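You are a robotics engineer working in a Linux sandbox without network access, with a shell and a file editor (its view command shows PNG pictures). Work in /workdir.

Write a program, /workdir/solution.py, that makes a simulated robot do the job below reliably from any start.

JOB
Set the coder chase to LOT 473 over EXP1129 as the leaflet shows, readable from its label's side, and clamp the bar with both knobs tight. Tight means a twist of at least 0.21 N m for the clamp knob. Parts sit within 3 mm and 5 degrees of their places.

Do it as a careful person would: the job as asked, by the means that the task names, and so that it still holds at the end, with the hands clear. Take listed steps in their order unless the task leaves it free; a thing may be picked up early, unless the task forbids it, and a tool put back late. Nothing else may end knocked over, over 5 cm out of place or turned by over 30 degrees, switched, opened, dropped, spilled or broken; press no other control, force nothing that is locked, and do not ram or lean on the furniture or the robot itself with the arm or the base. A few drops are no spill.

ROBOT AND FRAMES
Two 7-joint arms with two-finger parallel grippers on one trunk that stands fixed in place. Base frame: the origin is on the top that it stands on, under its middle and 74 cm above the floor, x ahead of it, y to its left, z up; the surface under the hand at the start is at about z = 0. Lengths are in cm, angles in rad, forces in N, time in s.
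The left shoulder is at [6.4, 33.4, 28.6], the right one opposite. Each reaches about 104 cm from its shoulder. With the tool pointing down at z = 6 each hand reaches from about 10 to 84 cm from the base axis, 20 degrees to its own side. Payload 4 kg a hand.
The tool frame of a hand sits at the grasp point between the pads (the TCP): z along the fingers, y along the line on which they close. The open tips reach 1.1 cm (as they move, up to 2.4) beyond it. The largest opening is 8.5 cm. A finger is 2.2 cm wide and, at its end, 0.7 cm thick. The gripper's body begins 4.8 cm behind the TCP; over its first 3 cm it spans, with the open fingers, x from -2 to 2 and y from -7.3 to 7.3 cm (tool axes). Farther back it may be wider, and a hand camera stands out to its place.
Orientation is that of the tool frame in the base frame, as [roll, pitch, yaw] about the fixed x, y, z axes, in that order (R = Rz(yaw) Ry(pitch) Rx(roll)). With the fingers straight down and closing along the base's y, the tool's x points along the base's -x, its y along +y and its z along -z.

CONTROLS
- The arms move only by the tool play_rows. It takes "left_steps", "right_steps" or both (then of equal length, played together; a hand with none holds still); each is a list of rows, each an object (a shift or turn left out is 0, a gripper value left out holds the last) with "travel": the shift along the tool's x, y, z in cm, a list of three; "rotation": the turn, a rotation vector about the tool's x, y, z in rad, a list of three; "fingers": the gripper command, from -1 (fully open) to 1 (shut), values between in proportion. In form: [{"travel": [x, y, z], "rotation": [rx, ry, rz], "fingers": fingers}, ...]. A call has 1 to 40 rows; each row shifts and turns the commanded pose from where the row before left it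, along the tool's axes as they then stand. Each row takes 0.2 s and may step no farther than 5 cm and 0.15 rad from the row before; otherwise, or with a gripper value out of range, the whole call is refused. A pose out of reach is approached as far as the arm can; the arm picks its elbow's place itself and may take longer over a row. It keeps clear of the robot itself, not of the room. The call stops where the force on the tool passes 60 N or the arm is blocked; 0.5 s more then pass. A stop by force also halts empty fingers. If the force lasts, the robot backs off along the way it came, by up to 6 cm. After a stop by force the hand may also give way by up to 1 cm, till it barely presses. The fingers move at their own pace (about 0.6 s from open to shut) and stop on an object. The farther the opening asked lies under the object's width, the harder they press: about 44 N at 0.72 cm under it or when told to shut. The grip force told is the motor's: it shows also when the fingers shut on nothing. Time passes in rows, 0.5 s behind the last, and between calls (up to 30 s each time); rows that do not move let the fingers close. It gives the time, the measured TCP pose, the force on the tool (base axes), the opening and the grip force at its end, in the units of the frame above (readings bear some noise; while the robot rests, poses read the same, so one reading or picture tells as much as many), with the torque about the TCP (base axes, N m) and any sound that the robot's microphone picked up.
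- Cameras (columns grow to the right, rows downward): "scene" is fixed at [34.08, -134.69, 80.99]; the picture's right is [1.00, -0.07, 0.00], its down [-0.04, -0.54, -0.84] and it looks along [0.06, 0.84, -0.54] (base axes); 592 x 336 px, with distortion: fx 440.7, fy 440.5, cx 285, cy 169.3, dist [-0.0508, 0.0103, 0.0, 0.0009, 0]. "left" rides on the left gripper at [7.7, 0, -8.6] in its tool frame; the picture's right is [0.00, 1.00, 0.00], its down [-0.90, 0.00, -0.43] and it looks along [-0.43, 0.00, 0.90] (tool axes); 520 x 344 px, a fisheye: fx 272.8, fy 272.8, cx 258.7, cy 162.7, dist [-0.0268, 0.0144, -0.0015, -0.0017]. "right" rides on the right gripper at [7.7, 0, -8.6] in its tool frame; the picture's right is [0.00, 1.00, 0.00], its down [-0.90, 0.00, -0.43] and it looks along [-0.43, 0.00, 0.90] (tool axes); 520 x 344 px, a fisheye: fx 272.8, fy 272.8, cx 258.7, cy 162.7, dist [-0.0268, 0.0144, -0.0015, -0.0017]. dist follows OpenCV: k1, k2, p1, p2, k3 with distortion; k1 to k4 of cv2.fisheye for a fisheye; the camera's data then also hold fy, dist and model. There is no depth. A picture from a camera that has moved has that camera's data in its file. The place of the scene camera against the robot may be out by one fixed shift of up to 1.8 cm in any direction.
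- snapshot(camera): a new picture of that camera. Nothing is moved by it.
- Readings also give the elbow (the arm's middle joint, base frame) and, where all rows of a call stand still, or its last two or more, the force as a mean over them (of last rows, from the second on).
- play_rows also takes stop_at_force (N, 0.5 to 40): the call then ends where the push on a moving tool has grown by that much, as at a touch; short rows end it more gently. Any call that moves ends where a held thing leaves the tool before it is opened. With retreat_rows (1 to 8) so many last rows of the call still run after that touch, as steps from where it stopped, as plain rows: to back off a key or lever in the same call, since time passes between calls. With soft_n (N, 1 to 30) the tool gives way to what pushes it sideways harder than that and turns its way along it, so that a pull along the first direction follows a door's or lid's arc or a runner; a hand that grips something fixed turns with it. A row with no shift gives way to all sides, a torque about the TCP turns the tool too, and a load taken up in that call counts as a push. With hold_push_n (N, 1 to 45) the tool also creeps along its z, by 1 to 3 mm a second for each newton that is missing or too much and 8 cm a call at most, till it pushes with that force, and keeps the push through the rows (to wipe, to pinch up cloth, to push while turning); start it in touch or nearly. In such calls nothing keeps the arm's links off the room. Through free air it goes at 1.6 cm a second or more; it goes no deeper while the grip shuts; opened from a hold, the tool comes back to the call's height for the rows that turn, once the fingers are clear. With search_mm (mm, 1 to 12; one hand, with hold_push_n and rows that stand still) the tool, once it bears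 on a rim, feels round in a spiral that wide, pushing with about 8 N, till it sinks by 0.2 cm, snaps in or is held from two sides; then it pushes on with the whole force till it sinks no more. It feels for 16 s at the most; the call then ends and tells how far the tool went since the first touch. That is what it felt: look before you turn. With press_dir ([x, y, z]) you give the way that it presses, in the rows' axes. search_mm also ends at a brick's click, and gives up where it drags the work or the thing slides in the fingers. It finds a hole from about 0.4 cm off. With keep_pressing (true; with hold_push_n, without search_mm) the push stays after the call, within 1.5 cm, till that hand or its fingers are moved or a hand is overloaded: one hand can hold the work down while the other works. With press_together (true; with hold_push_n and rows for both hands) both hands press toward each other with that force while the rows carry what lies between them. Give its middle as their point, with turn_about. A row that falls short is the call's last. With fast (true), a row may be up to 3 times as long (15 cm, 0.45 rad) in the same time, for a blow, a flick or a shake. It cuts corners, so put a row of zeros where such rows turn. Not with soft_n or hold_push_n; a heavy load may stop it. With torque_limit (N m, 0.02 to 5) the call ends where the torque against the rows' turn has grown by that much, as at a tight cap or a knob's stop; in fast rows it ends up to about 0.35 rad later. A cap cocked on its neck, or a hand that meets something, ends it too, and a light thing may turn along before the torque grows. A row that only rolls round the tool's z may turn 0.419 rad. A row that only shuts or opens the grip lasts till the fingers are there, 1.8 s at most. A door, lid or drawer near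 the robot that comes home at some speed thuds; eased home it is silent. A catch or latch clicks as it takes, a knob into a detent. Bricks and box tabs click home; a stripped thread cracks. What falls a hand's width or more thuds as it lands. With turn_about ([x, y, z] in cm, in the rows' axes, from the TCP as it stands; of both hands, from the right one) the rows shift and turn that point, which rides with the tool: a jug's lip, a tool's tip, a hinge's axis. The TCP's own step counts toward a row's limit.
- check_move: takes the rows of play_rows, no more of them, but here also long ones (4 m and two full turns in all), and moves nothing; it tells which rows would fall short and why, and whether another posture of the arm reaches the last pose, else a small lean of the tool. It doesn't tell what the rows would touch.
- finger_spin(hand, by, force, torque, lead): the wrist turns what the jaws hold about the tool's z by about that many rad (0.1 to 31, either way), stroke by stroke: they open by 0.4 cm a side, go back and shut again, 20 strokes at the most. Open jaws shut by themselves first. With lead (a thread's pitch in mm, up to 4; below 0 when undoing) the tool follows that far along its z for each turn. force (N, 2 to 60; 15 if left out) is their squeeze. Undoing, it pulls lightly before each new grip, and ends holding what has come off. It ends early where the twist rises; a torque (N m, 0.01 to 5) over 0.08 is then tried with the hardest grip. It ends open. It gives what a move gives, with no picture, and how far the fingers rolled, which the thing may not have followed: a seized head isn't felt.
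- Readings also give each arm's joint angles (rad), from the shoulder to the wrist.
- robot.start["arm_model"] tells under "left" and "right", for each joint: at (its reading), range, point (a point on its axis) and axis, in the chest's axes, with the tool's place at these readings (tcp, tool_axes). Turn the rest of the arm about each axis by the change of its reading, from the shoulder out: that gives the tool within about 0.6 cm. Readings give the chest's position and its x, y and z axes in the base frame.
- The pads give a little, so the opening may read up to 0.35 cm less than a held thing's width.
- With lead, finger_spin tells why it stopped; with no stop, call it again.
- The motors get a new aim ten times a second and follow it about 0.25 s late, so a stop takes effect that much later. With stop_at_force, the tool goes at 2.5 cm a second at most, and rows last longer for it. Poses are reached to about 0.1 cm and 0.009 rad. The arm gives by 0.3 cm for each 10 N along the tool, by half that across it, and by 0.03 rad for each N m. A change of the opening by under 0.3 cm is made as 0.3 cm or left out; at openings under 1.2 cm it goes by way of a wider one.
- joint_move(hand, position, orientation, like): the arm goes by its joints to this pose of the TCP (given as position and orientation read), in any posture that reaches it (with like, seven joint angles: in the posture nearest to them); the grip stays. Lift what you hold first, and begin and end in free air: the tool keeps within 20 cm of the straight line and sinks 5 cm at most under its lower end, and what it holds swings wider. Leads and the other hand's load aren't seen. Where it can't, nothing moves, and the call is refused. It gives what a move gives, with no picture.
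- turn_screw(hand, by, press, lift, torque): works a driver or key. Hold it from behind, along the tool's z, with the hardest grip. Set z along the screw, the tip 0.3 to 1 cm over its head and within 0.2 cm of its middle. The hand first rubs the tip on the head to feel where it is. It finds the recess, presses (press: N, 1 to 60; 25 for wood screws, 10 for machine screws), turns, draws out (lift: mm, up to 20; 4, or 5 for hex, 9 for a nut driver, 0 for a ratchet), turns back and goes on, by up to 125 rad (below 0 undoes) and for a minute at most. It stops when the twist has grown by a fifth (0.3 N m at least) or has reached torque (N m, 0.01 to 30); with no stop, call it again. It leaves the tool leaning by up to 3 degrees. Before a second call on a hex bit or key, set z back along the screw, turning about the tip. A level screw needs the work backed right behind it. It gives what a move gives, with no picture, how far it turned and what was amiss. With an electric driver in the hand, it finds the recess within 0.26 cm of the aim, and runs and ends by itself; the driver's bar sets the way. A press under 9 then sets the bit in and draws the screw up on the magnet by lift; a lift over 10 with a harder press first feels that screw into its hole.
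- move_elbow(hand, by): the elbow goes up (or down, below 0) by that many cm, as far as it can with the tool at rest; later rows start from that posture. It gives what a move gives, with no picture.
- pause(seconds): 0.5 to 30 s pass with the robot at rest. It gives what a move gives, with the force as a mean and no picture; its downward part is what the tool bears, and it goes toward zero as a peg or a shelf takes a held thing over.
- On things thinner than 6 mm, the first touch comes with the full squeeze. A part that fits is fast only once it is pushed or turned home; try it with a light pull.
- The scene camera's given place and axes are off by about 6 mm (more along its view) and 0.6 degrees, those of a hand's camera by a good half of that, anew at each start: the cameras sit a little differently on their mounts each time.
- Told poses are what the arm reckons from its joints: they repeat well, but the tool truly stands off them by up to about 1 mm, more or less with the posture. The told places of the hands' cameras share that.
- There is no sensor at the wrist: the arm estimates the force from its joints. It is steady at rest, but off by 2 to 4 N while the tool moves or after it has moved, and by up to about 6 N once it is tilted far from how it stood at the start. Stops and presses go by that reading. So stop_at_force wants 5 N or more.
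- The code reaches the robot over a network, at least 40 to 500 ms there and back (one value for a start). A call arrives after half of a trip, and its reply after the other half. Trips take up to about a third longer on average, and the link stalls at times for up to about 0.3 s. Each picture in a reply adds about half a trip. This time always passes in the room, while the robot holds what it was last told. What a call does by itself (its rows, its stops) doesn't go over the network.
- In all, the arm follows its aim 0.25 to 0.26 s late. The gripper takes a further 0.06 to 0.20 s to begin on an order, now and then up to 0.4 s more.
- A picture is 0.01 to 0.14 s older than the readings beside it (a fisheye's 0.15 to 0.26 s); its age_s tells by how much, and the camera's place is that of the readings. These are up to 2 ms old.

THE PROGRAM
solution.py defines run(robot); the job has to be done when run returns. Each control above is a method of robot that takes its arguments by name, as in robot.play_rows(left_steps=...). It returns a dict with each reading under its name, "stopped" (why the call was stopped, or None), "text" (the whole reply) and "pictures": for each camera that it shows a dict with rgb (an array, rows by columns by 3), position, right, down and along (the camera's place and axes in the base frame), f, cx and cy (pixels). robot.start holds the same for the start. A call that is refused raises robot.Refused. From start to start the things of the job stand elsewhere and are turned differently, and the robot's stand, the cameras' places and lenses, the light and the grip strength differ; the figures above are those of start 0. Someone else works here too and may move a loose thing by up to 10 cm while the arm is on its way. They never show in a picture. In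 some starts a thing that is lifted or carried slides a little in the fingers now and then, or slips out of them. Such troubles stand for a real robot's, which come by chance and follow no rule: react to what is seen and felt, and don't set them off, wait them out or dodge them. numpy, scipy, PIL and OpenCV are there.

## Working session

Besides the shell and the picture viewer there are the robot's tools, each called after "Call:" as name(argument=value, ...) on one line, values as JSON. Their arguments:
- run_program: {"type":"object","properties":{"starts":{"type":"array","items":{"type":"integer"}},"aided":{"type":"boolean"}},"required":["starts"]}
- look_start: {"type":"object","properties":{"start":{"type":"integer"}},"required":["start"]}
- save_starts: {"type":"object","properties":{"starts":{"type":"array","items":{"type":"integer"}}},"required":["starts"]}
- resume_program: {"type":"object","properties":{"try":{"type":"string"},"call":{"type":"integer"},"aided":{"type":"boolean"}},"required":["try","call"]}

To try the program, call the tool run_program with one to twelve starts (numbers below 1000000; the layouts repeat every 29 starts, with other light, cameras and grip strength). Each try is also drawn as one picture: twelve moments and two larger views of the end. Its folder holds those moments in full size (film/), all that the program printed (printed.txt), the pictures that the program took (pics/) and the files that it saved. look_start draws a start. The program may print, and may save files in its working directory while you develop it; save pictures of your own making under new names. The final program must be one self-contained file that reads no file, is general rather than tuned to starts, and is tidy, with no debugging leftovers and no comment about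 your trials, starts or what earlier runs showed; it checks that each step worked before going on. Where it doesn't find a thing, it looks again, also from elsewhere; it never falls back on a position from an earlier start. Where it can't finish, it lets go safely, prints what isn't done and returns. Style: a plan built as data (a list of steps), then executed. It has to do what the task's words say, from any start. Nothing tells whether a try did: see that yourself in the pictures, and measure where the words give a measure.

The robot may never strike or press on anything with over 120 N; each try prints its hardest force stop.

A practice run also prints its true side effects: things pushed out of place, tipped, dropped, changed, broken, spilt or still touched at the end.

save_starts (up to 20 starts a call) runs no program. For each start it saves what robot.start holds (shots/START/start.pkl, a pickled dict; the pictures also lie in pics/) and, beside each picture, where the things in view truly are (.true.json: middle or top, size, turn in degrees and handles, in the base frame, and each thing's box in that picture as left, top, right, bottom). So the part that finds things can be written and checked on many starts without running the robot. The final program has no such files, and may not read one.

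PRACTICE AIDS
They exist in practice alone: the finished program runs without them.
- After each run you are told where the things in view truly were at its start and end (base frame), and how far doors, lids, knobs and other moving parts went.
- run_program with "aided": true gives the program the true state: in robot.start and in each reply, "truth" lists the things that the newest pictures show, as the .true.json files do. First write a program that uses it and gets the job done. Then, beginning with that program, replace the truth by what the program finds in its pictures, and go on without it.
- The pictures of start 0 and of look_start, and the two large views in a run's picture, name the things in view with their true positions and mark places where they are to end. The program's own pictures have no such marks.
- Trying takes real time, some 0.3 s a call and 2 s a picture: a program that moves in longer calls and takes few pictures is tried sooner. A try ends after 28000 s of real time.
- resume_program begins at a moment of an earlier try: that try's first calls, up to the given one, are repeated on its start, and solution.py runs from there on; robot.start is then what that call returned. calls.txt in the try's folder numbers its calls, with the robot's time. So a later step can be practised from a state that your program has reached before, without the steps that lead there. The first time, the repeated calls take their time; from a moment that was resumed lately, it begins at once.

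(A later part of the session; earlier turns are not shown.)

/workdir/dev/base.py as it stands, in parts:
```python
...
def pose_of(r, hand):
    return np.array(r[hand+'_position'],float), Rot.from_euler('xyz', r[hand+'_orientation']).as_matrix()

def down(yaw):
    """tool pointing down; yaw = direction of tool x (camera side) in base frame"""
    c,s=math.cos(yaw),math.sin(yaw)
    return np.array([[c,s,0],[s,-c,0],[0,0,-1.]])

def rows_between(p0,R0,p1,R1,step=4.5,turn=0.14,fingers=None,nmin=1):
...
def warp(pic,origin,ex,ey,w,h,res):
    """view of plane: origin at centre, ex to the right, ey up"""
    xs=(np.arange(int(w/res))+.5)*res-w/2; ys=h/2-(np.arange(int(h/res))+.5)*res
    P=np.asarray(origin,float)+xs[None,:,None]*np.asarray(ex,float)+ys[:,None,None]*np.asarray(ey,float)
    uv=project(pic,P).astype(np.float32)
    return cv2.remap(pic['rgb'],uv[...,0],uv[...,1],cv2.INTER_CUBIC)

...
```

View /workdir/runs/004_start2/film.png

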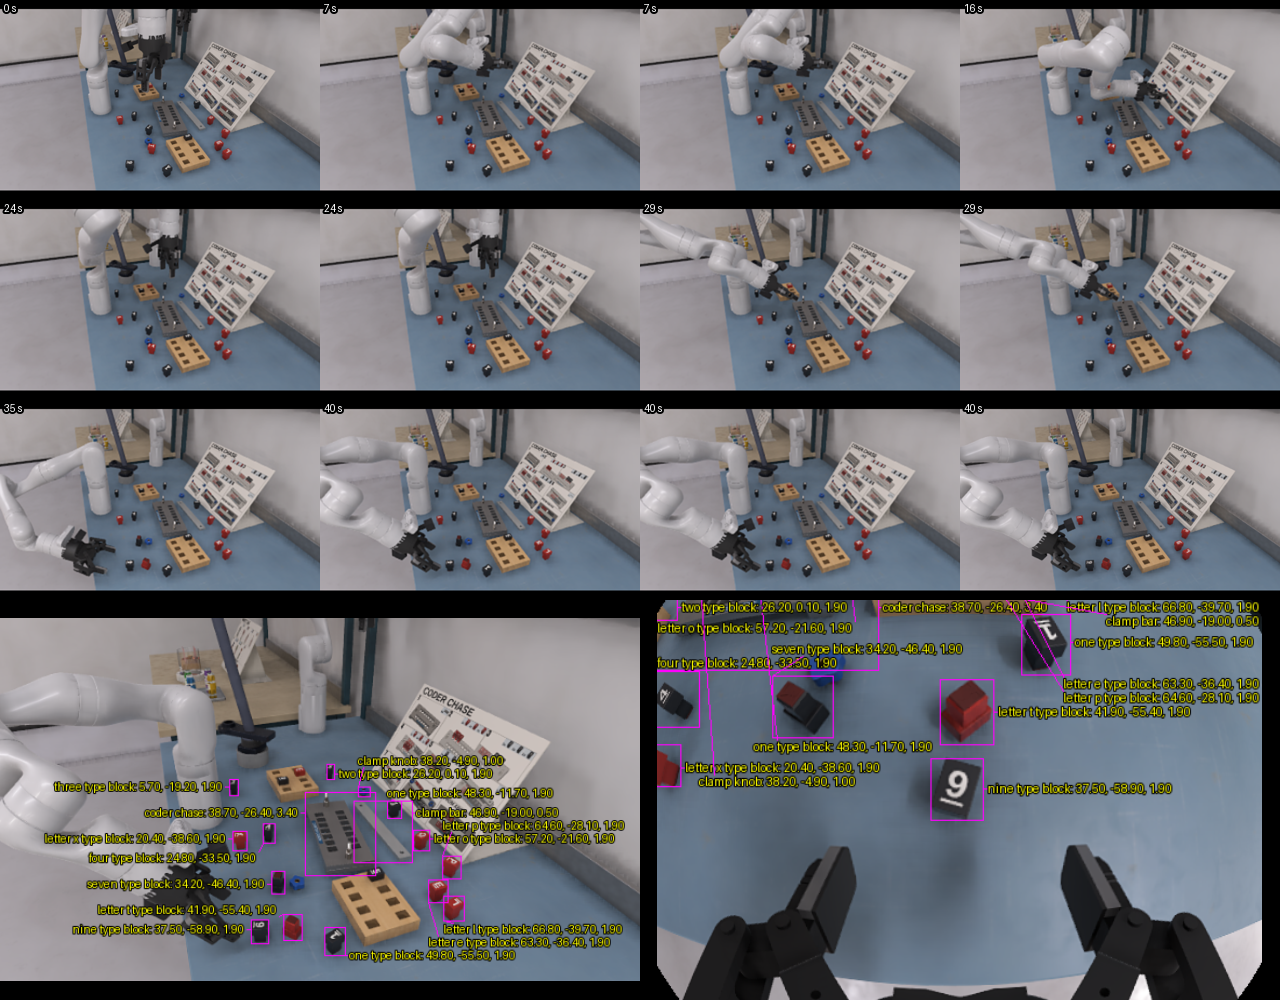

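```bash
cd /workdir; ls runs/004_start2 runs/004_start2/*/; head -30 runs/004_start2/printed.txt; head -8 runs/004_start2/calls.txt | cut -c1-300
```

```text
runs/004_start2:
calls.txt
ex1.pkl
film
film.png
pics
printed.txt
solution.py

runs/004_start2/film/:
00_0s.png
01_7s.png
02_7s.png
03_16s.png
04_24s.png
05_24s.png
06_29s.png
07_29s.png
08_35s.png
09_40s.png
10_40s.png
11_40s.png

runs/004_start2/pics/:
000_left.json
000_left.png
000_right.json
000_right.png
000_scene.json
000_scene.png
004_right.json
004_right.png
006_right.json
006_right.png
008_right.json
008_right.png
010_right.json
010_right.png
012_right.json
012_right.png
015_right.json
015_right.png
017_right.json
017_right.png
022_right.json
022_right.png
024_right.json
024_right.png
026_right.json
026_right.png
028_right.json
028_right.png
031_right.json
031_right.png
033_right.json
033_right.png
035_right.json
035_right.png
go left [25 30 38] err [ 0.03 -0.11  0.  ] [-0.001 -0.     0.   ] None 3.2 [] 2.1 [0.67, -0.326, 0.321, 1.869, 0.101, 1.583, 2.779]
time: 3.2
left_position: [25.03, 29.89, 38.0]
left_orientation: [3.141, 0.0, -3.142]
left_contact_force: [-0.5, -0.9, 0.5]
left_moment: [0.03, 0.01, 0.04]
left_gripper_width: 8.53
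left_gripper_force: 0.1
left_joint angles: [0.67, -0.326, 0.321, 1.869, 0.101, 1.583, 2.779]
left_elbow: [-4.08, 41.69, 68.51]
right_position: [40.7, -47.7, 29.6]
right_orientation: [3.142, 0.0, 3.141]
right_contact_force: [0.2, 0.0, 0.2]
right_moment: [-0.01, 0.0, -0.01]
right_gripper_width: 8.53
right_gripper_force: 0.1
right_joint angles: [0.236, 0.213, 0.791, 1.712, -0.157, 1.281, -2.553]
right_elbow: [15.31, -31.51, 69.6]
left joints allow a turn about the tool's z of: [1.571, -6.283]
chest position: [0.0, 0.0, 28.59]
chest axes: [[1.0, 0.0, 0.0], [0.0, 1.0, 0.0], [0.0, 0.0, 1.0]]
go right [ 43.2 -18.4  25.3] err [-0.63 -6.51  0.92] [ 0.326 -0.141 -0.426] None 6.9 [] 2.4 [0.305, 0.775, 1.393, 2.313, -1.267, 2.051, -3.065]
go right [43.5 -0.6 21.7] err [ -1.06 -22.4    4.05] [ 0.299 -0.127 -0.399] None 8.0 [] 0.6 [0.344, 0.78, 1.384, 2.381, -1.311, 2.037, -3.067]
go right [52.3 -8.8 21.7] err [ -9.72 -14.01   4.07] [ 0.299 -0.125 -0.399] None 9.1 [] 0.6 [0.349, 0.778, 1.384, 2.382, -1.316, 2.035, -3.07]
go right [ 61.  -17.   21.7] err [-18.48  -5.76   3.95] [ 0.301 -0.126 -0.399] None 10.2 [] 0.6 [0.346, 0.782, 1.381, 2.382, -1.316, 2.035, -3.067]
go right [ 57.5 -20.7  10.8] err [-13.68  -1.99  13.43] [ 0.266 -0.11  -0.362] None 11.4 [] 0.6 [0.316, 0.84, 1.319, 2.395, -1.393, 2.053, -3.067]
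go right [ 48.8 -12.5  10.8] err [0.03 0.06 0.01] [0.    0.006 0.003] None 15.8 [] 2.1 [-0.476, 1.283, -0.524, 2.513, -2.4, 1.283, -2.344]
go right [40.1 -4.2 10.8] err [ 8.05 -7.44  0.06] [-0.001  0.006  0.002] None 17.7 [] 0.9 [-0.689, 1.52, -0.86, 2.531, -2.623, 1.079, -1.929]
go right [ 38 -28  25] err [-0.05 -0.06  0.04] [ 0.002 -0.002 -0.005] None 23.6 [] 3.4 [-0.742, 1.037, -1.997, 1.922, -2.222, -1.731, -0.56]
go right [ 32.  -33.2  14.6] err [0.46 0.31 0.83] [ 0.101 -0.005 -0.202] None 28.7 [] 3.0 [-1.84, 1.075, -1.435, 2.527, -2.573, -0.351, -2.019]
1 3.2 s play_rows
2 6.9 s play_rows
3 7.0 s snapshot
4 8.0 s play_rows
5 8.2 s snapshot
6 9.1 s play_rows
7 9.3 s snapshot
8 10.2 s play_rows
```

```bash
cd /workdir; python3 -c "
import sys; sys.path.insert(0,'dev')
from base import *
K=pickle.load(open('runs/004_start2/ex1.pkl','rb'))
def sv(names,out,s=1.7,cols=2):
    ims=[cv2.resize(K[n]['rgb'][...,::-1],None,fx=s,fy=s,interpolation=cv2.INTER_CUBIC) for n in names]
    cv2.imwrite(out,np.vstack([np.hstack(ims[i:i+cols]) for i in range(0,len(ims),cols)]))
sv(['leaf0','leaf4','leaf5','leaf6'],'tmp/a.png')
sv(['chase0','chase2','chase3','block0','block1','block2'],'tmp/b.png')
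"
```

```text
(no output)
```

View /workdir/tmp/a.png

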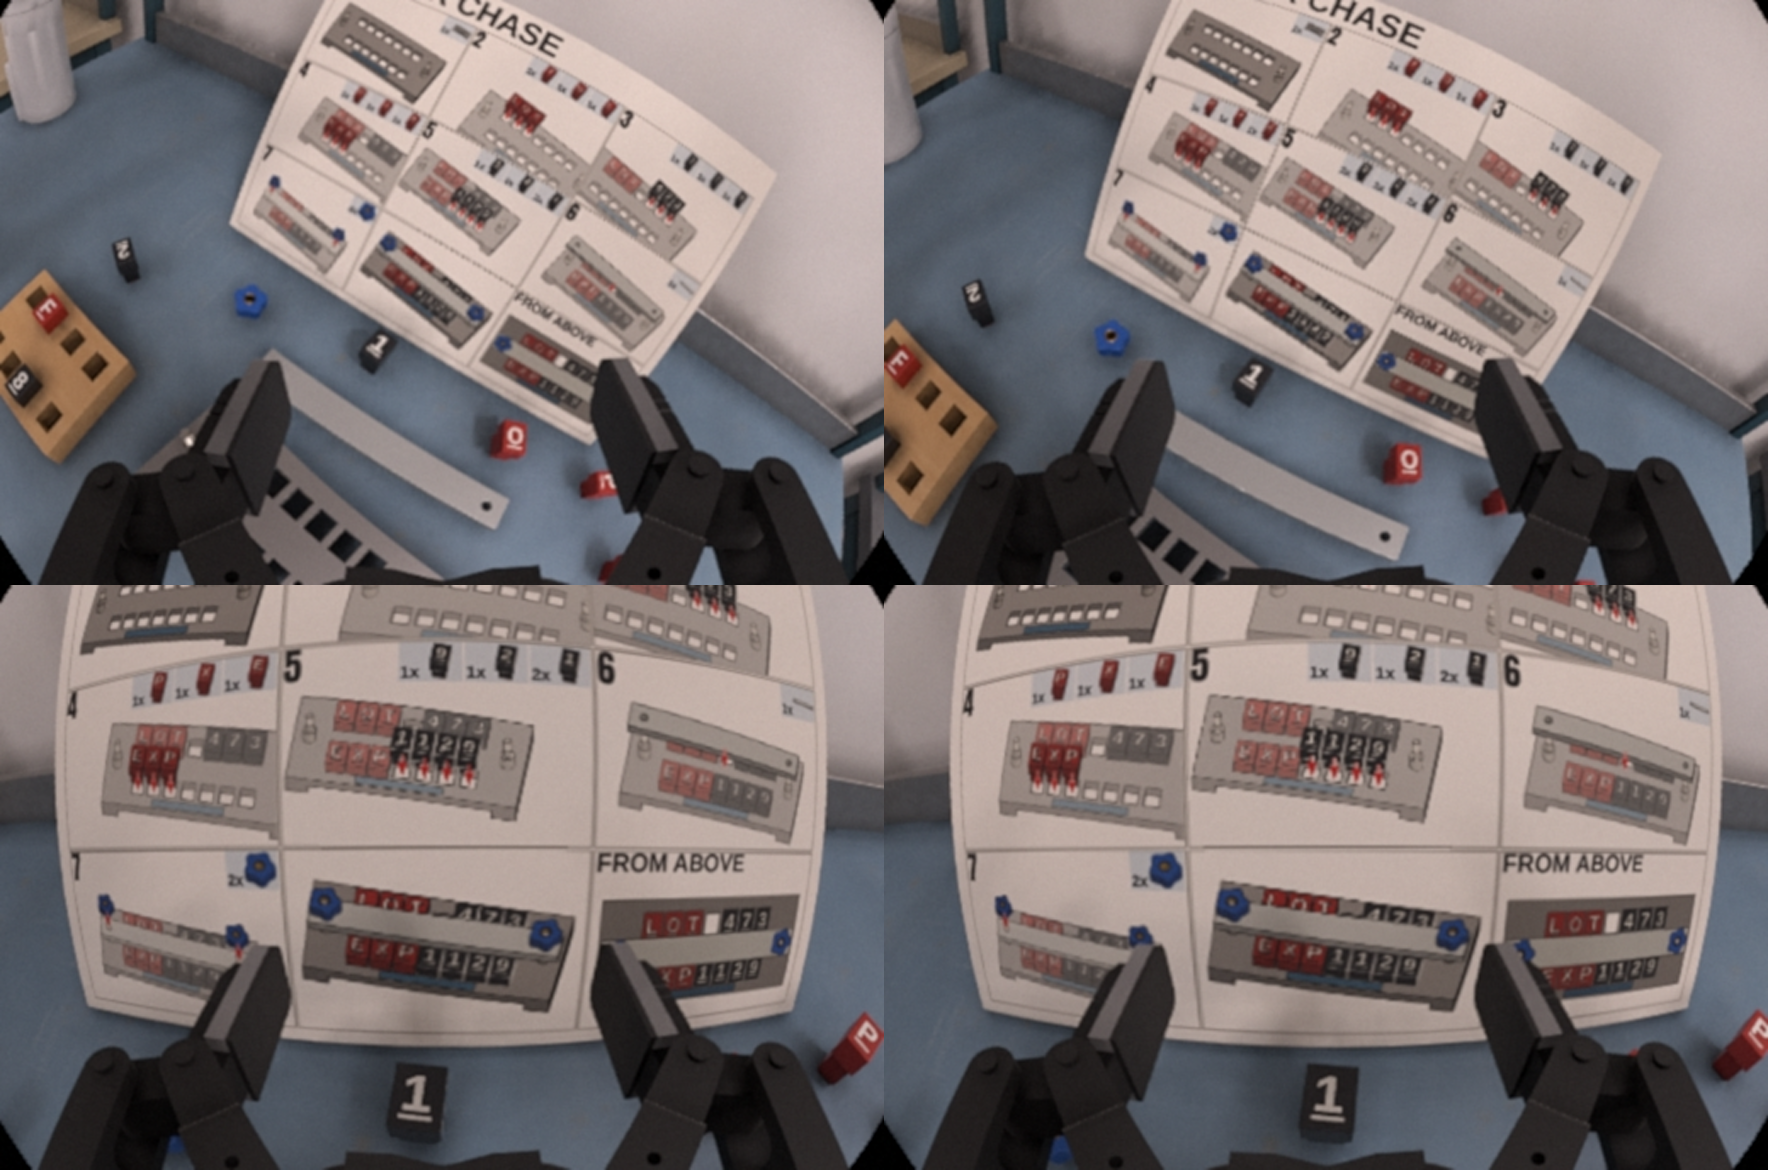

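View /workdir/tmp/b.png

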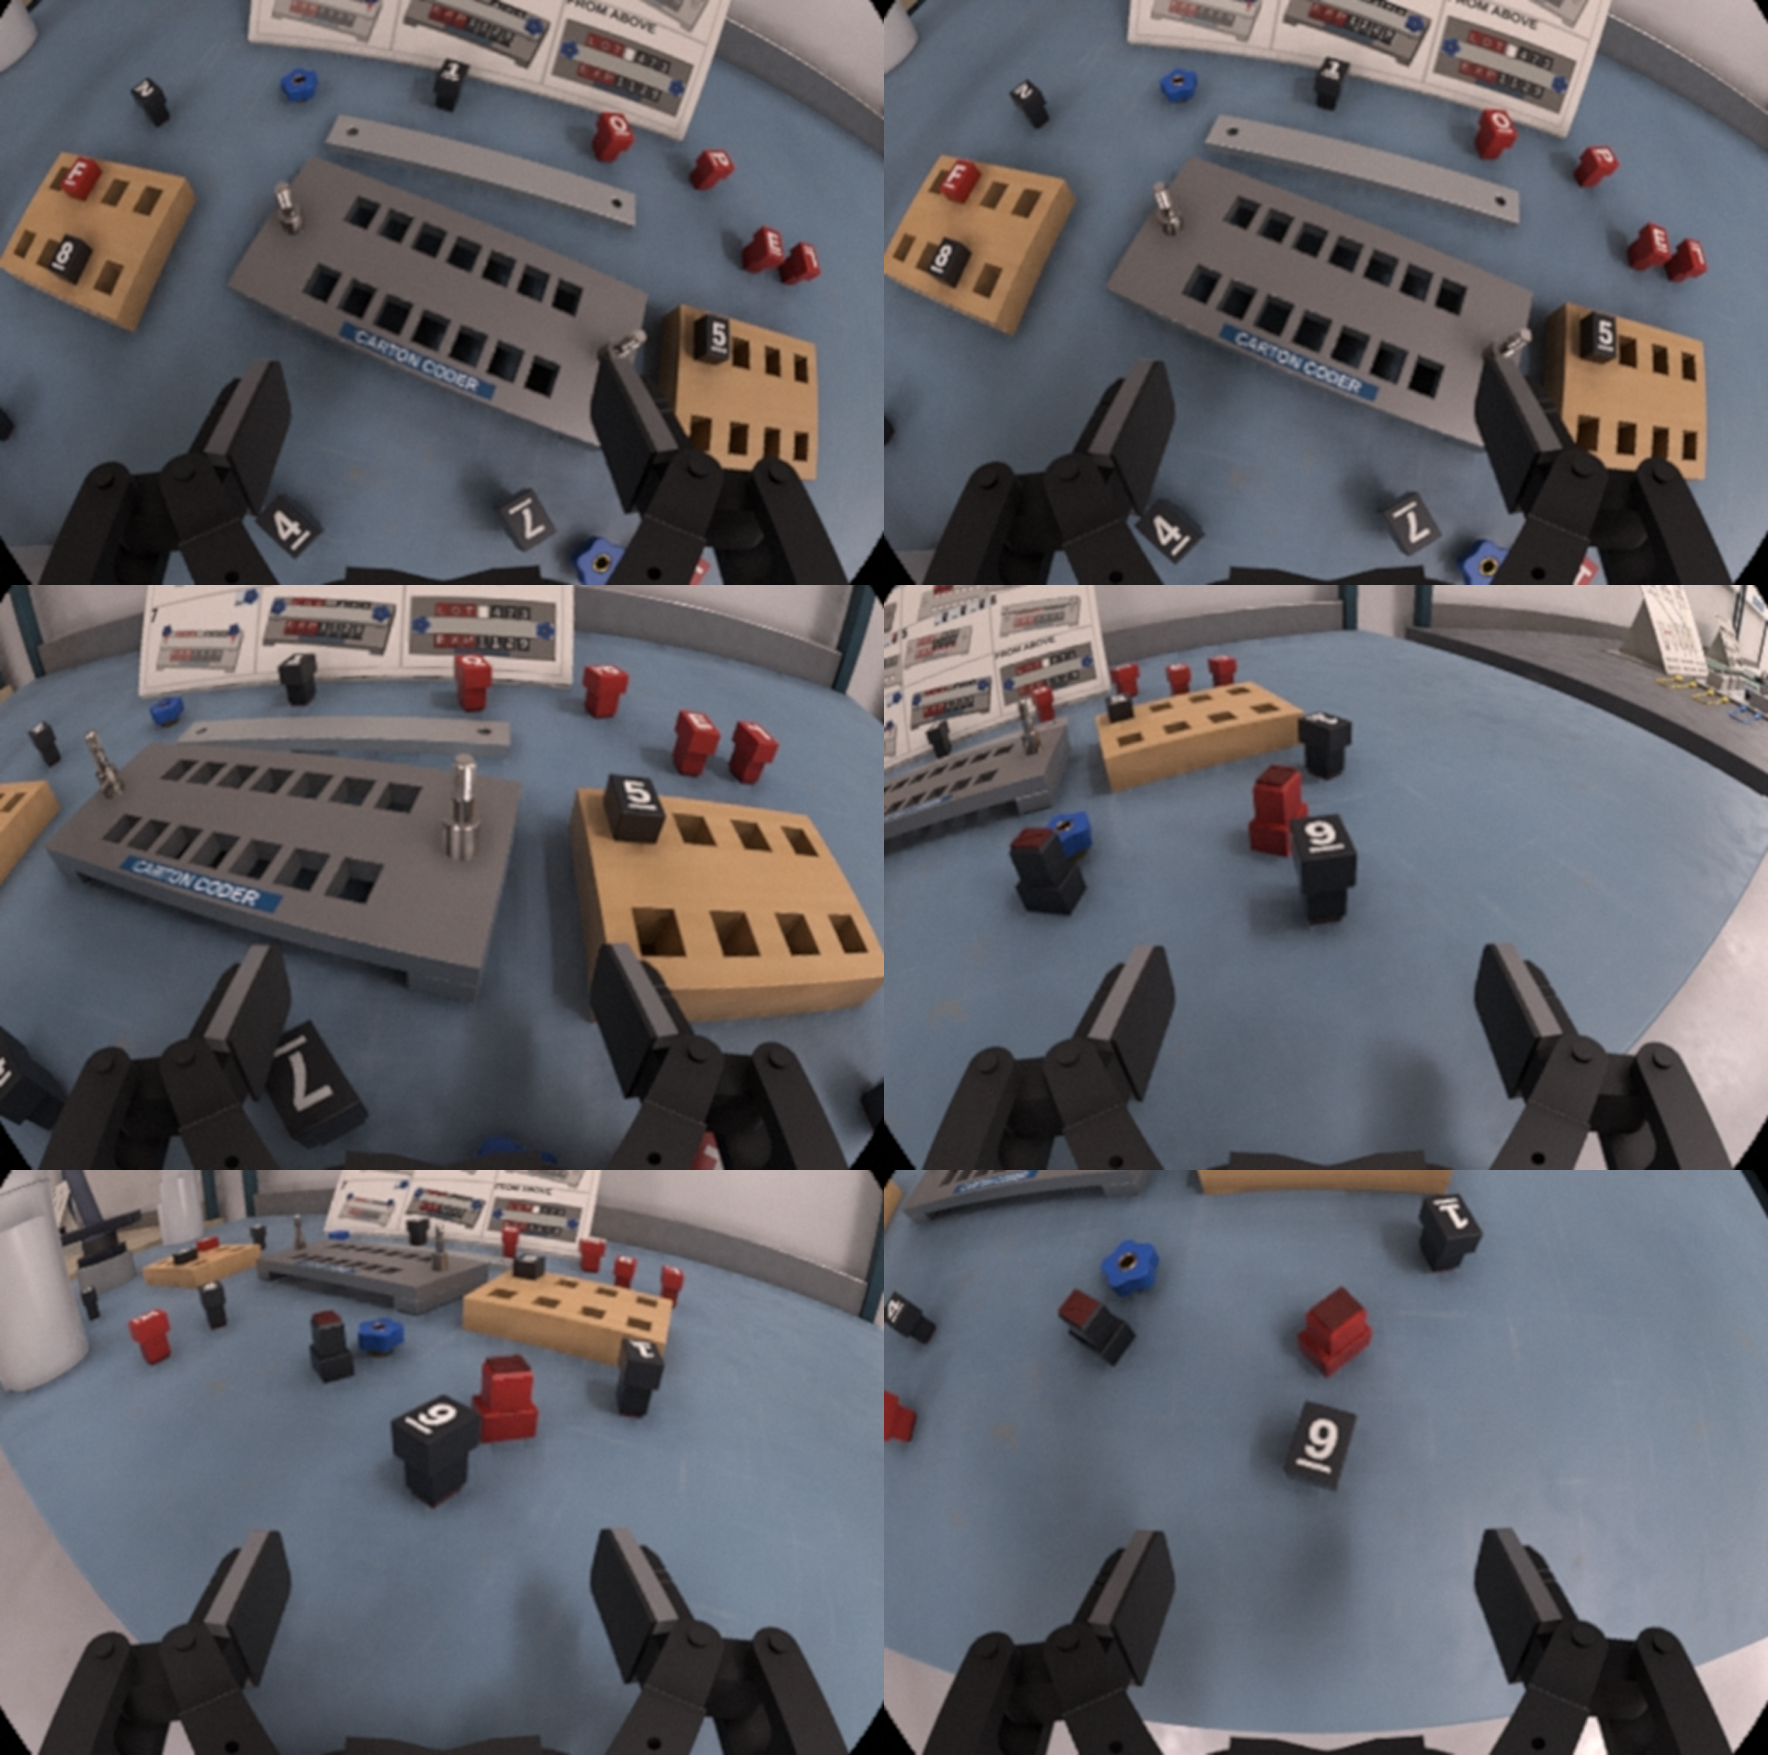

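```bash
cd /workdir; cat > tmp/m.py <<'EOF'
import sys; sys.path.insert(0,'dev')
from base import *
K=pickle.load(open('runs/004_start2/ex1.pkl','rb'))
a=math.radians(-54);ex=np.array([math.cos(a),math.sin(a),0]);ey=np.array([-math.sin(a),math.cos(a),0])
def grid(im,res,w,h):
    im=im.copy()
    for x in range(-int(w/2),int(w/2)+1):
        px=int((x+w/2)/res); cv2.line(im,(px,0),(px,12 if x%5 else 25),(255,255,0),1)
    for y in range(-int(h/2),int(h/2)+1):
        py=int((h/2-y)/res); cv2.line(im,(0,py),(12 if y%5 else 25,py),(255,255,0),1)
    return im
for z in np.arange(2.2,3.4,.1):
    A=[cv2.cvtColor(warp(K[n],[38.7,-26.4,z],ex,ey,20,9,.04),cv2.COLOR_RGB2GRAY).astype(np.float32) for n in ['chase0','chase3']]
    print(round(z,1),cv2.phaseCorrelate(A[0],A[1]))
z=2.7
ims=[grid(warp(K[n],[38.7,-26.4,z],ex,ey,28,13,.02),.02,28,13) for n in ['chase0','chase3']]
cv2.imwrite('tmp/a.png',np.vstack(ims)[...,::-1])
EOF
python3 tmp/m.py
```

```text
2.2 ((-7.4297246260303496, -2.613615788437613), 0.09676672214084202)
2.3 ((-4.968753447702483, -1.2993083338687796), 0.2174978152126736)
2.4 ((-2.484568861454477, -0.5487569165228194), 0.23428694101969402)
2.5 ((0.06044579004191064, 0.015748098114158893), 0.20971082349989148)
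2.6 ((0.6526086054923042, 1.2274280889870113), 0.11498084743923612)
2.7 ((-18.716227708441522, 0.3827013796534118), 0.023479703504774307)
2.8 ((-19.323414258626315, 0.9750567792454348), 0.005201649441189236)
2.9 ((9.723677669769728, -86.841834701348), -0.008064119059244791)
3.0 ((-9.057577016097014, -84.45028813878338), -0.004457362670898438)
3.1 ((1.6282980866277796, 112.63957589540861), 0.01014770724826389)
3.2 ((-22.869804660190255, -53.50748519403865), 0.007629391547309028)
3.3 ((-48.97876328493459, -85.5400227489099), 0.000578095465766059)
```

View /workdir/tmp/a.png

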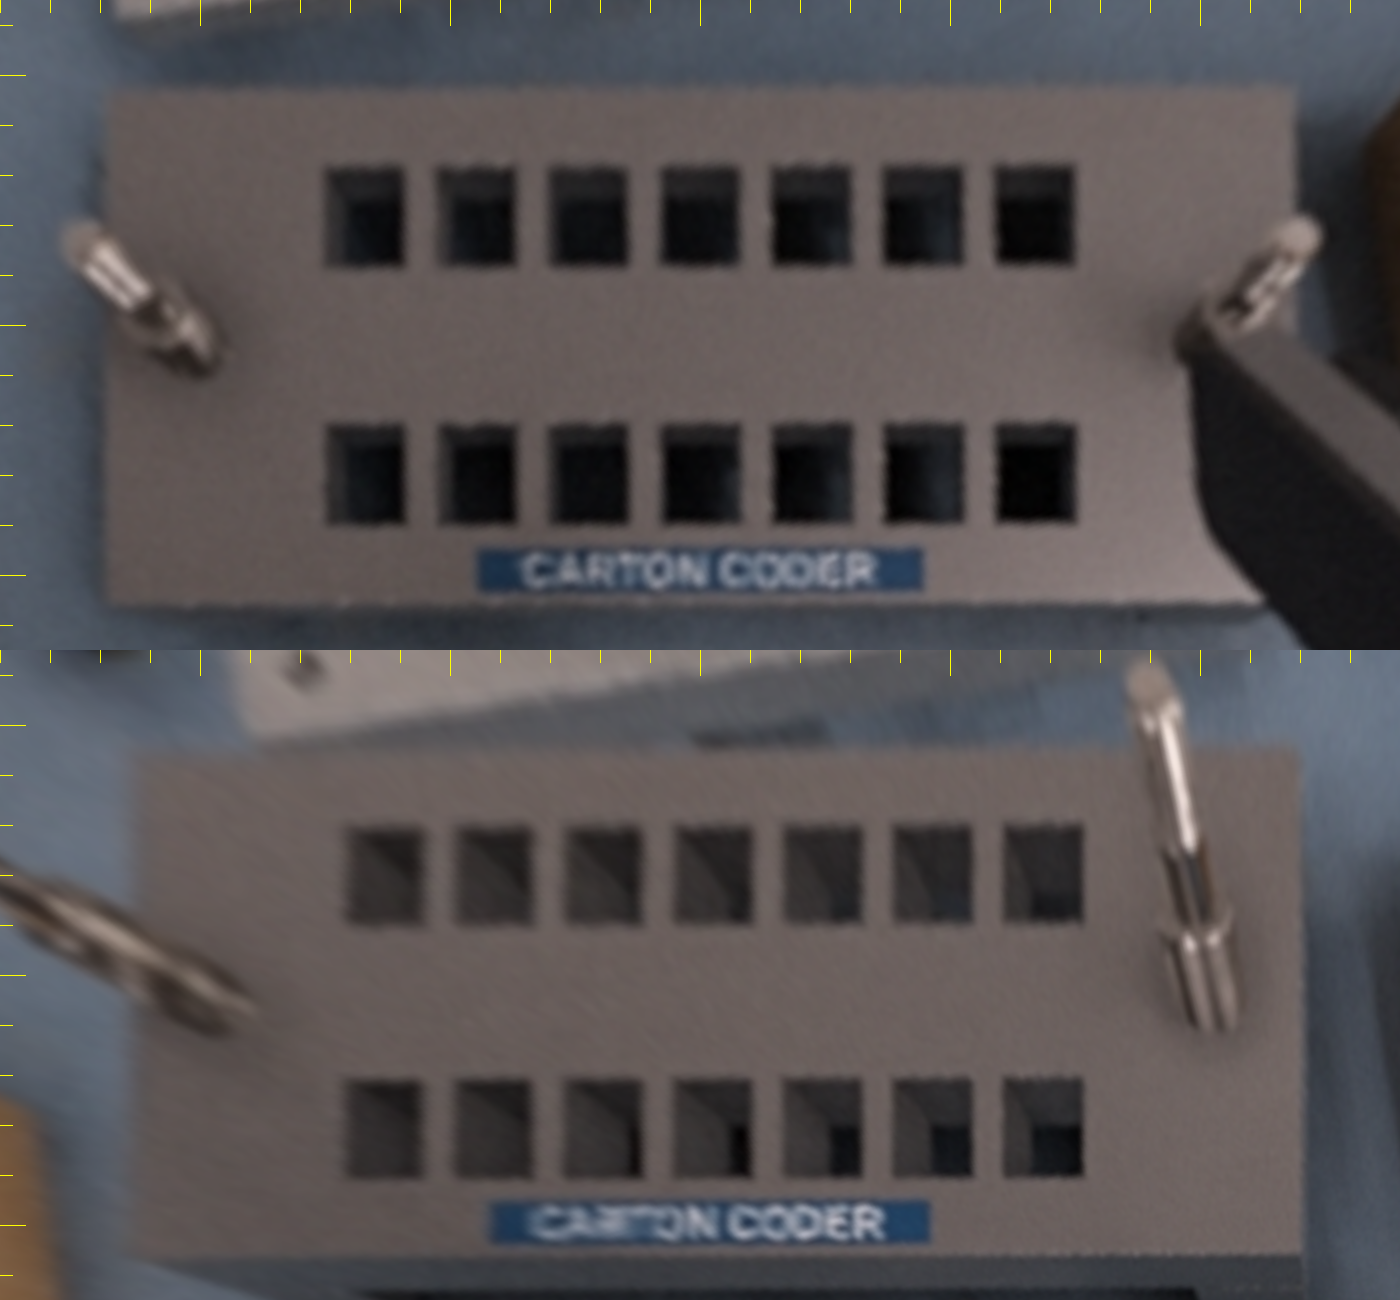

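```bash
cd /workdir; cat > tmp/m.py <<'EOF'
import sys; sys.path.insert(0,'dev')
from base import *
def ld(s): return pickle.load(open(f'shots/{s}/start.pkl','rb'))
# side views (plane y=0) of the mast from cameras standing to the side
ims=[]
for s in [1,9,12,15,16,2]:
    p=ld(s)['pictures']['scene']
    im=warp(p,[-5,0,40],[1,0,0],[0,0,1],45,90,.15)
    for x in range(-25,20,5):
        px=int((x+5+22.5)/.15); cv2.line(im,(px,0),(px,600),(255,255,0) if x==0 else (90,160,90),1)
    for z in range(0,85,10):
        py=int((85-z)/.15); cv2.line(im,(0,py),(300,py),(90,160,90),1)
    ims.append(im)
top=np.hstack(ims)
# side views of the right hand
ims=[]
for s,h in [(0,'right'),(5,'right'),(7,'right'),(15,'right'),(2,'right'),(17,'left')]:
    st=ld(s);p=st['pictures']['scene'];P,R=pose_of(st,h)
    im=warp(p,P-R[:,2]*13,R[:,0] if s!=17 else R[:,1],-R[:,2],24,36,.08)
    for x in range(-10,11,5):
        px=int((x+12)/.08); cv2.line(im,(px,0),(px,450),(255,255,0) if x==0 else (90,160,90),1)
    for z in range(0,31,5):
        py=int((31-z)/.08); cv2.line(im,(0,py),(300,py),(90,160,90),1)
    ims.append(im)
cv2.imwrite('tmp/a.png',np.vstack([top,np.hstack(ims)])[...,::-1])
EOF
python3 tmp/m.py
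```

```text
(no output)
```

View /workdir/tmp/a.png

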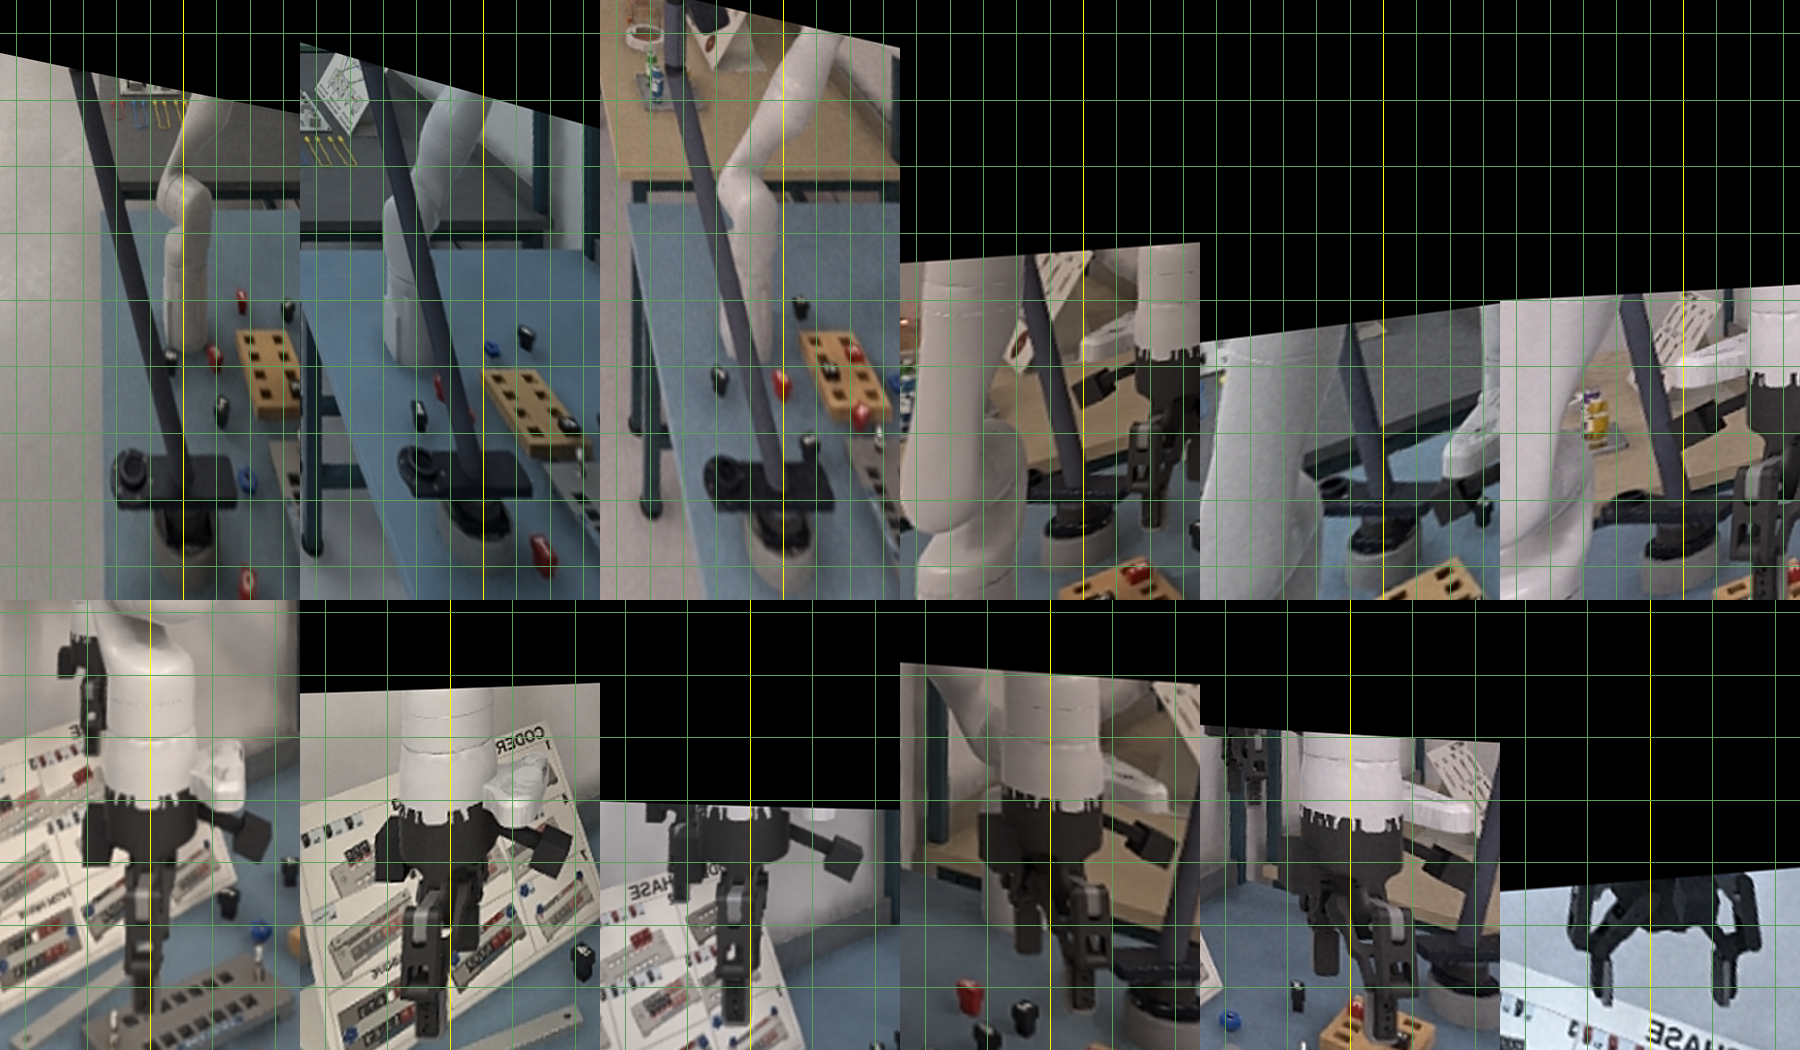

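Call:
save_starts(starts=[29,30,58])

```text
shots/29: start.pkl, pics/000_scene.true.json, pics/000_right.true.json, pics/000_left.true.json
shots/30: start.pkl, pics/000_scene.true.json, pics/000_right.true.json, pics/000_left.true.json
shots/58: start.pkl, pics/000_scene.true.json, pics/000_right.true.json, pics/000_left.true.json
```

```bash
cd /workdir; python3 -c "
import json,pickle
for s in [0,29,58,1,30]:
    d=json.load(open(f'/workdir/shots/{s}/pics/000_scene.true.json'))
    st=pickle.load(open(f'/workdir/shots/{s}/start.pkl','rb'))
    print(s,st['left_position'],st['right_position'],st['pictures']['scene']['position'], [ (k,v['rgb'].shape,v['f'],v['cx'],v['cy']) for k,v in st['pictures'].items()])
    print('   ', '; '.join(f\"{t['name'].replace(' type block','').replace('letter ','')} {t['centre'][0]},{t['centre'][1]},{t['yaw']:.0f}\" for t in d['things'][:6]))
import numpy as np
from scipy.spatial.transform import Rotation as Rot
np.set_printoptions(precision=3,suppress=True,linewidth=150)
for s,h in [(0,'left'),(0,'right'),(5,'left'),(9,'right')]:
    m=pickle.load(open(f'/workdir/shots/{s}/start.pkl','rb'))['arm_model'][h]
    P=np.array(m['point']);A=np.array(m['axis']);tcp=np.array(m['tcp']);R=np.array(m['tool_axes']).T
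    for j in range(7):
        Q=Rot.from_rotvec(-A[j]/np.linalg.norm(A[j])*m['at'][j]).as_matrix()
        P[j+1:]=(P[j+1:]-P[j])@Q.T+P[j];A[j+1:]=A[j+1:]@Q.T;tcp=Q@(tcp-P[j])+P[j];R=Q@R
    print(h);print(np.hstack([P,A]));print(tcp,R.T.ravel())
"
cat > dev/ex2.py <<'EOF'
def run(robot):
    S={'r':robot.start}
    def chk(hand,*pts):
        p0,R0=pose_of(S['r'],hand); rows=[]
        for p,R in pts:
            p=np.array(p,float)
            rows+=rows_between(p0,R0,p,R,step=400,turn=3.0); p0,R0=p,R
        t=time.time()
        try:
            r=robot.check_move(**{hand+'_steps':rows})
            print('CHK',hand,pts[-1][0],round(time.time()-t,1),{k:v for k,v in r.items() if k not in('text','pictures')},'|',r['text'])
        except robot.Refused as e: print('refused',e)
    def go(hand,p,R,fingers=None,**kw):
        p0,R0=pose_of(S['r'],hand)
        rows=rows_between(p0,R0,np.array(p,float),R,fingers=fingers)
        t=time.time()
        for i in range(0,len(rows),40):
            S['r']=robot.play_rows(**{hand+'_steps':rows[i:i+40]},**kw)
        p1,R1=pose_of(S['r'],hand)
        print('go',hand,np.round(p,1),len(rows),'err',np.round(p1-p,2),np.round(Rot.from_matrix(R.T@R1).as_rotvec(),3),S['r']['stopped'],S['r']['time'],round(time.time()-t,1),S['r'][hand+'_joint angles'])
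    D=lambda a:down(math.radians(a))
    chk('right',([35,-30,15],D(180)))
    chk('right',([20,-35,15],D(180)),([20,-35,5],D(180)))
    chk('right',([35,-30,15],D(180)),([10,0,15],D(180)),([5,0,5],D(180)))
    chk('right',([80,-50,15],D(180)))
    chk('right',([35,-30,15],D(90)),([35,-30,15],D(0)),([35,-30,15],D(-90)),([35,-30,15],D(-180)))
    chk('right',([35,-30,15],D(270)),([35,-30,15],D(0)),([35,-30,15],D(90)),([35,-30,15],D(180)))
    chk('right',([37,-7,30],D(180)))
    go('left',[28,22,36],D(180))
    for a in [180,110,40,-30,-100,-170,-240]:
        go('right',[38,-35,20],D(a))
        print([l for l in S['r']['text'].split('\n') if 'allow' in l or 'short' in l])
    go('right',[38,-35,20],D(-170));go('right',[38,-35,20],D(-100));go('right',[38,-35,20],D(-30));
    go('right',[25,-5,20],D(0));go('right',[60,-50,20],D(0));go('right',[25,-5,20],D(0));go('right',[60,-50,20],D(0))
    for like in ([0,.5,0,1.7,0,.9,0],[0.3,.5,0.8,1.7,0,.9,0]):
        t=time.time()
        S['r']=robot.joint_move(hand='right',position=[45,-35,22],orientation=Rot.from_matrix(D(30)).as_euler('xyz').tolist(),like=like)
        print('jm',S['r']['time'],round(time.time()-t,1),S['r']['right_position'],S['r']['right_joint angles'],S['r']['stopped'])
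    go('right',[25,-5,20],D(0));go('right',[60,-50,20],D(0))
    print(S['r']['text'])
EOF
cat dev/base.py dev/ex2.py > solution.py
```

```text
0 [53.68, -8.06, 28.71] [40.89, -62.07, 32.11] [  34.08 -134.69   80.99] [('scene', (336, 592, 3), 440.7, 285.0, 169.3), ('right', (344, 520, 3), 272.8, 258.7, 162.7), ('left', (344, 520, 3), 272.8, 258.7, 162.7)]
    coder chase 39.8,-25.9,-35; l 34.9,-52.3,-76; o 28.7,-40.8,172; t 68.4,-43.1,-80; four 26.1,5.5,92; seven 21.6,-22.5,-40
29 [45.92, -2.82, 35.88] [39.59, -43.57, 35.49] [  43.2  -105.86   61.28] [('scene', (336, 592, 3), 440.7, 285.0, 169.3), ('right', (344, 520, 3), 272.8, 258.7, 162.7), ('left', (344, 520, 3), 272.8, 258.7, 162.7)]
    coder chase 39.8,-25.9,-35; l 34.9,-52.3,-76; o 28.7,-40.8,172; t 68.4,-43.1,-80; four 26.1,5.5,92; seven 21.6,-22.5,-40
58 [45.98, -1.62, 35.88] [48.28, -57.72, 27.08] [-93.84  30.41 104.14] [('scene', (336, 592, 3), 440.7, 285.0, 169.3), ('right', (344, 520, 3), 272.8, 258.7, 162.7), ('left', (344, 520, 3), 272.8, 258.7, 162.7)]
    coder chase 39.8,-25.9,-35; l 34.9,-52.3,-76; o 28.7,-40.8,172; t 68.4,-43.1,-80; four 26.1,5.5,92; seven 21.6,-22.5,-40
1 [53.77, 7.48, 29.17] [46.63, -27.97, 35.47] [-12.98  75.18 108.83] [('scene', (336, 592, 3), 440.7, 285.0, 169.3), ('right', (344, 520, 3), 272.8, 258.7, 162.7), ('left', (344, 520, 3), 272.8, 258.7, 162.7)]
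    coder chase 21.5,1.0,-90; l 36.4,-12.1,-36; o 7.7,6.2,-155; t 19.5,-37.6,-172; four 31.8,23.7,1; seven 9.5,-15.7,-140
30 [44.37, 12.17, 25.21] [46.3, -28.43, 24.8] [-41.9   86.45 144.75] [('scene', (336, 592, 3), 440.7, 285.0, 169.3), ('right', (344, 520, 3), 272.8, 258.7, 162.7), ('left', (344, 520, 3), 272.8, 258.7, 162.7)]
    coder chase 21.5,1.0,-90; l 36.4,-12.1,-36; o 7.7,6.2,-155; t 19.5,-37.6,-172; four 31.8,23.7,1; seven 9.5,-15.7,-140
left
[[  6.     33.    -12.83    0.      0.     -1.   ]
 [  5.996  33.539   0.      0.      1.      0.   ]
 [  5.992  34.175  21.043   0.      0.      1.   ]
 [  5.998  33.534  42.079   0.      1.      0.   ]
 [  5.995  32.9    62.926   0.      0.      1.   ]
 [  6.     32.882  73.517   0.      1.     -0.   ]
 [  6.     32.867  90.257  -0.      0.      1.   ]]
[  6.     32.87  104.467] [-1.  0. -0. -0. -1.  0. -0.  0.  1.]
right
[[  6.    -33.    -12.83    0.      0.      1.   ]
 [  6.    -33.541   0.     -0.      1.      0.   ]
 [  5.993 -34.177  21.043   0.     -0.     -1.   ]
 [  5.998 -33.539  42.082  -0.      1.      0.   ]
 [  5.995 -32.9    62.926   0.      0.     -1.   ]
 [  5.996 -32.878  73.513   0.      1.     -0.   ]
 [  5.992 -32.867  90.263   0.      0.     -1.   ]]
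[  5.99  -32.868 104.463] [-1.  0. -0. -0. -1. -0. -0. -0.  1.]
left
[[  6.     33.    -12.83    0.      0.     -1.   ]
 [  6.001  33.542   0.     -0.      1.      0.   ]
 [  5.995  34.178  21.044  -0.     -0.      1.   ]
 [  5.997  33.541  42.083   0.      1.     -0.   ]
 [  6.     32.904  62.923  -0.      0.      1.   ]
 [  6.004  32.885  73.521  -0.      1.     -0.   ]
 [  6.011  32.869  90.261  -0.     -0.      1.   ]]
[  6.011  32.872 104.471] [-1.  0. -0. -0. -1. -0. -0. -0.  1.]
right
[[  6.    -33.    -12.83    0.      0.      1.   ]
 [  5.996 -33.538   0.      0.      1.      0.   ]
 [  6.002 -34.174  21.04    0.      0.     -1.   ]
 [  5.997 -33.537  42.079  -0.      1.     -0.   ]
 [  5.999 -32.906  62.925  -0.     -0.     -1.   ]
 [  5.994 -32.887  73.516   0.      1.     -0.   ]
 [  5.994 -32.861  90.266  -0.     -0.     -1.   ]]
[  5.999 -32.861 104.466] [-1.  0.  0. -0. -1.  0.  0.  0.  1.]
```

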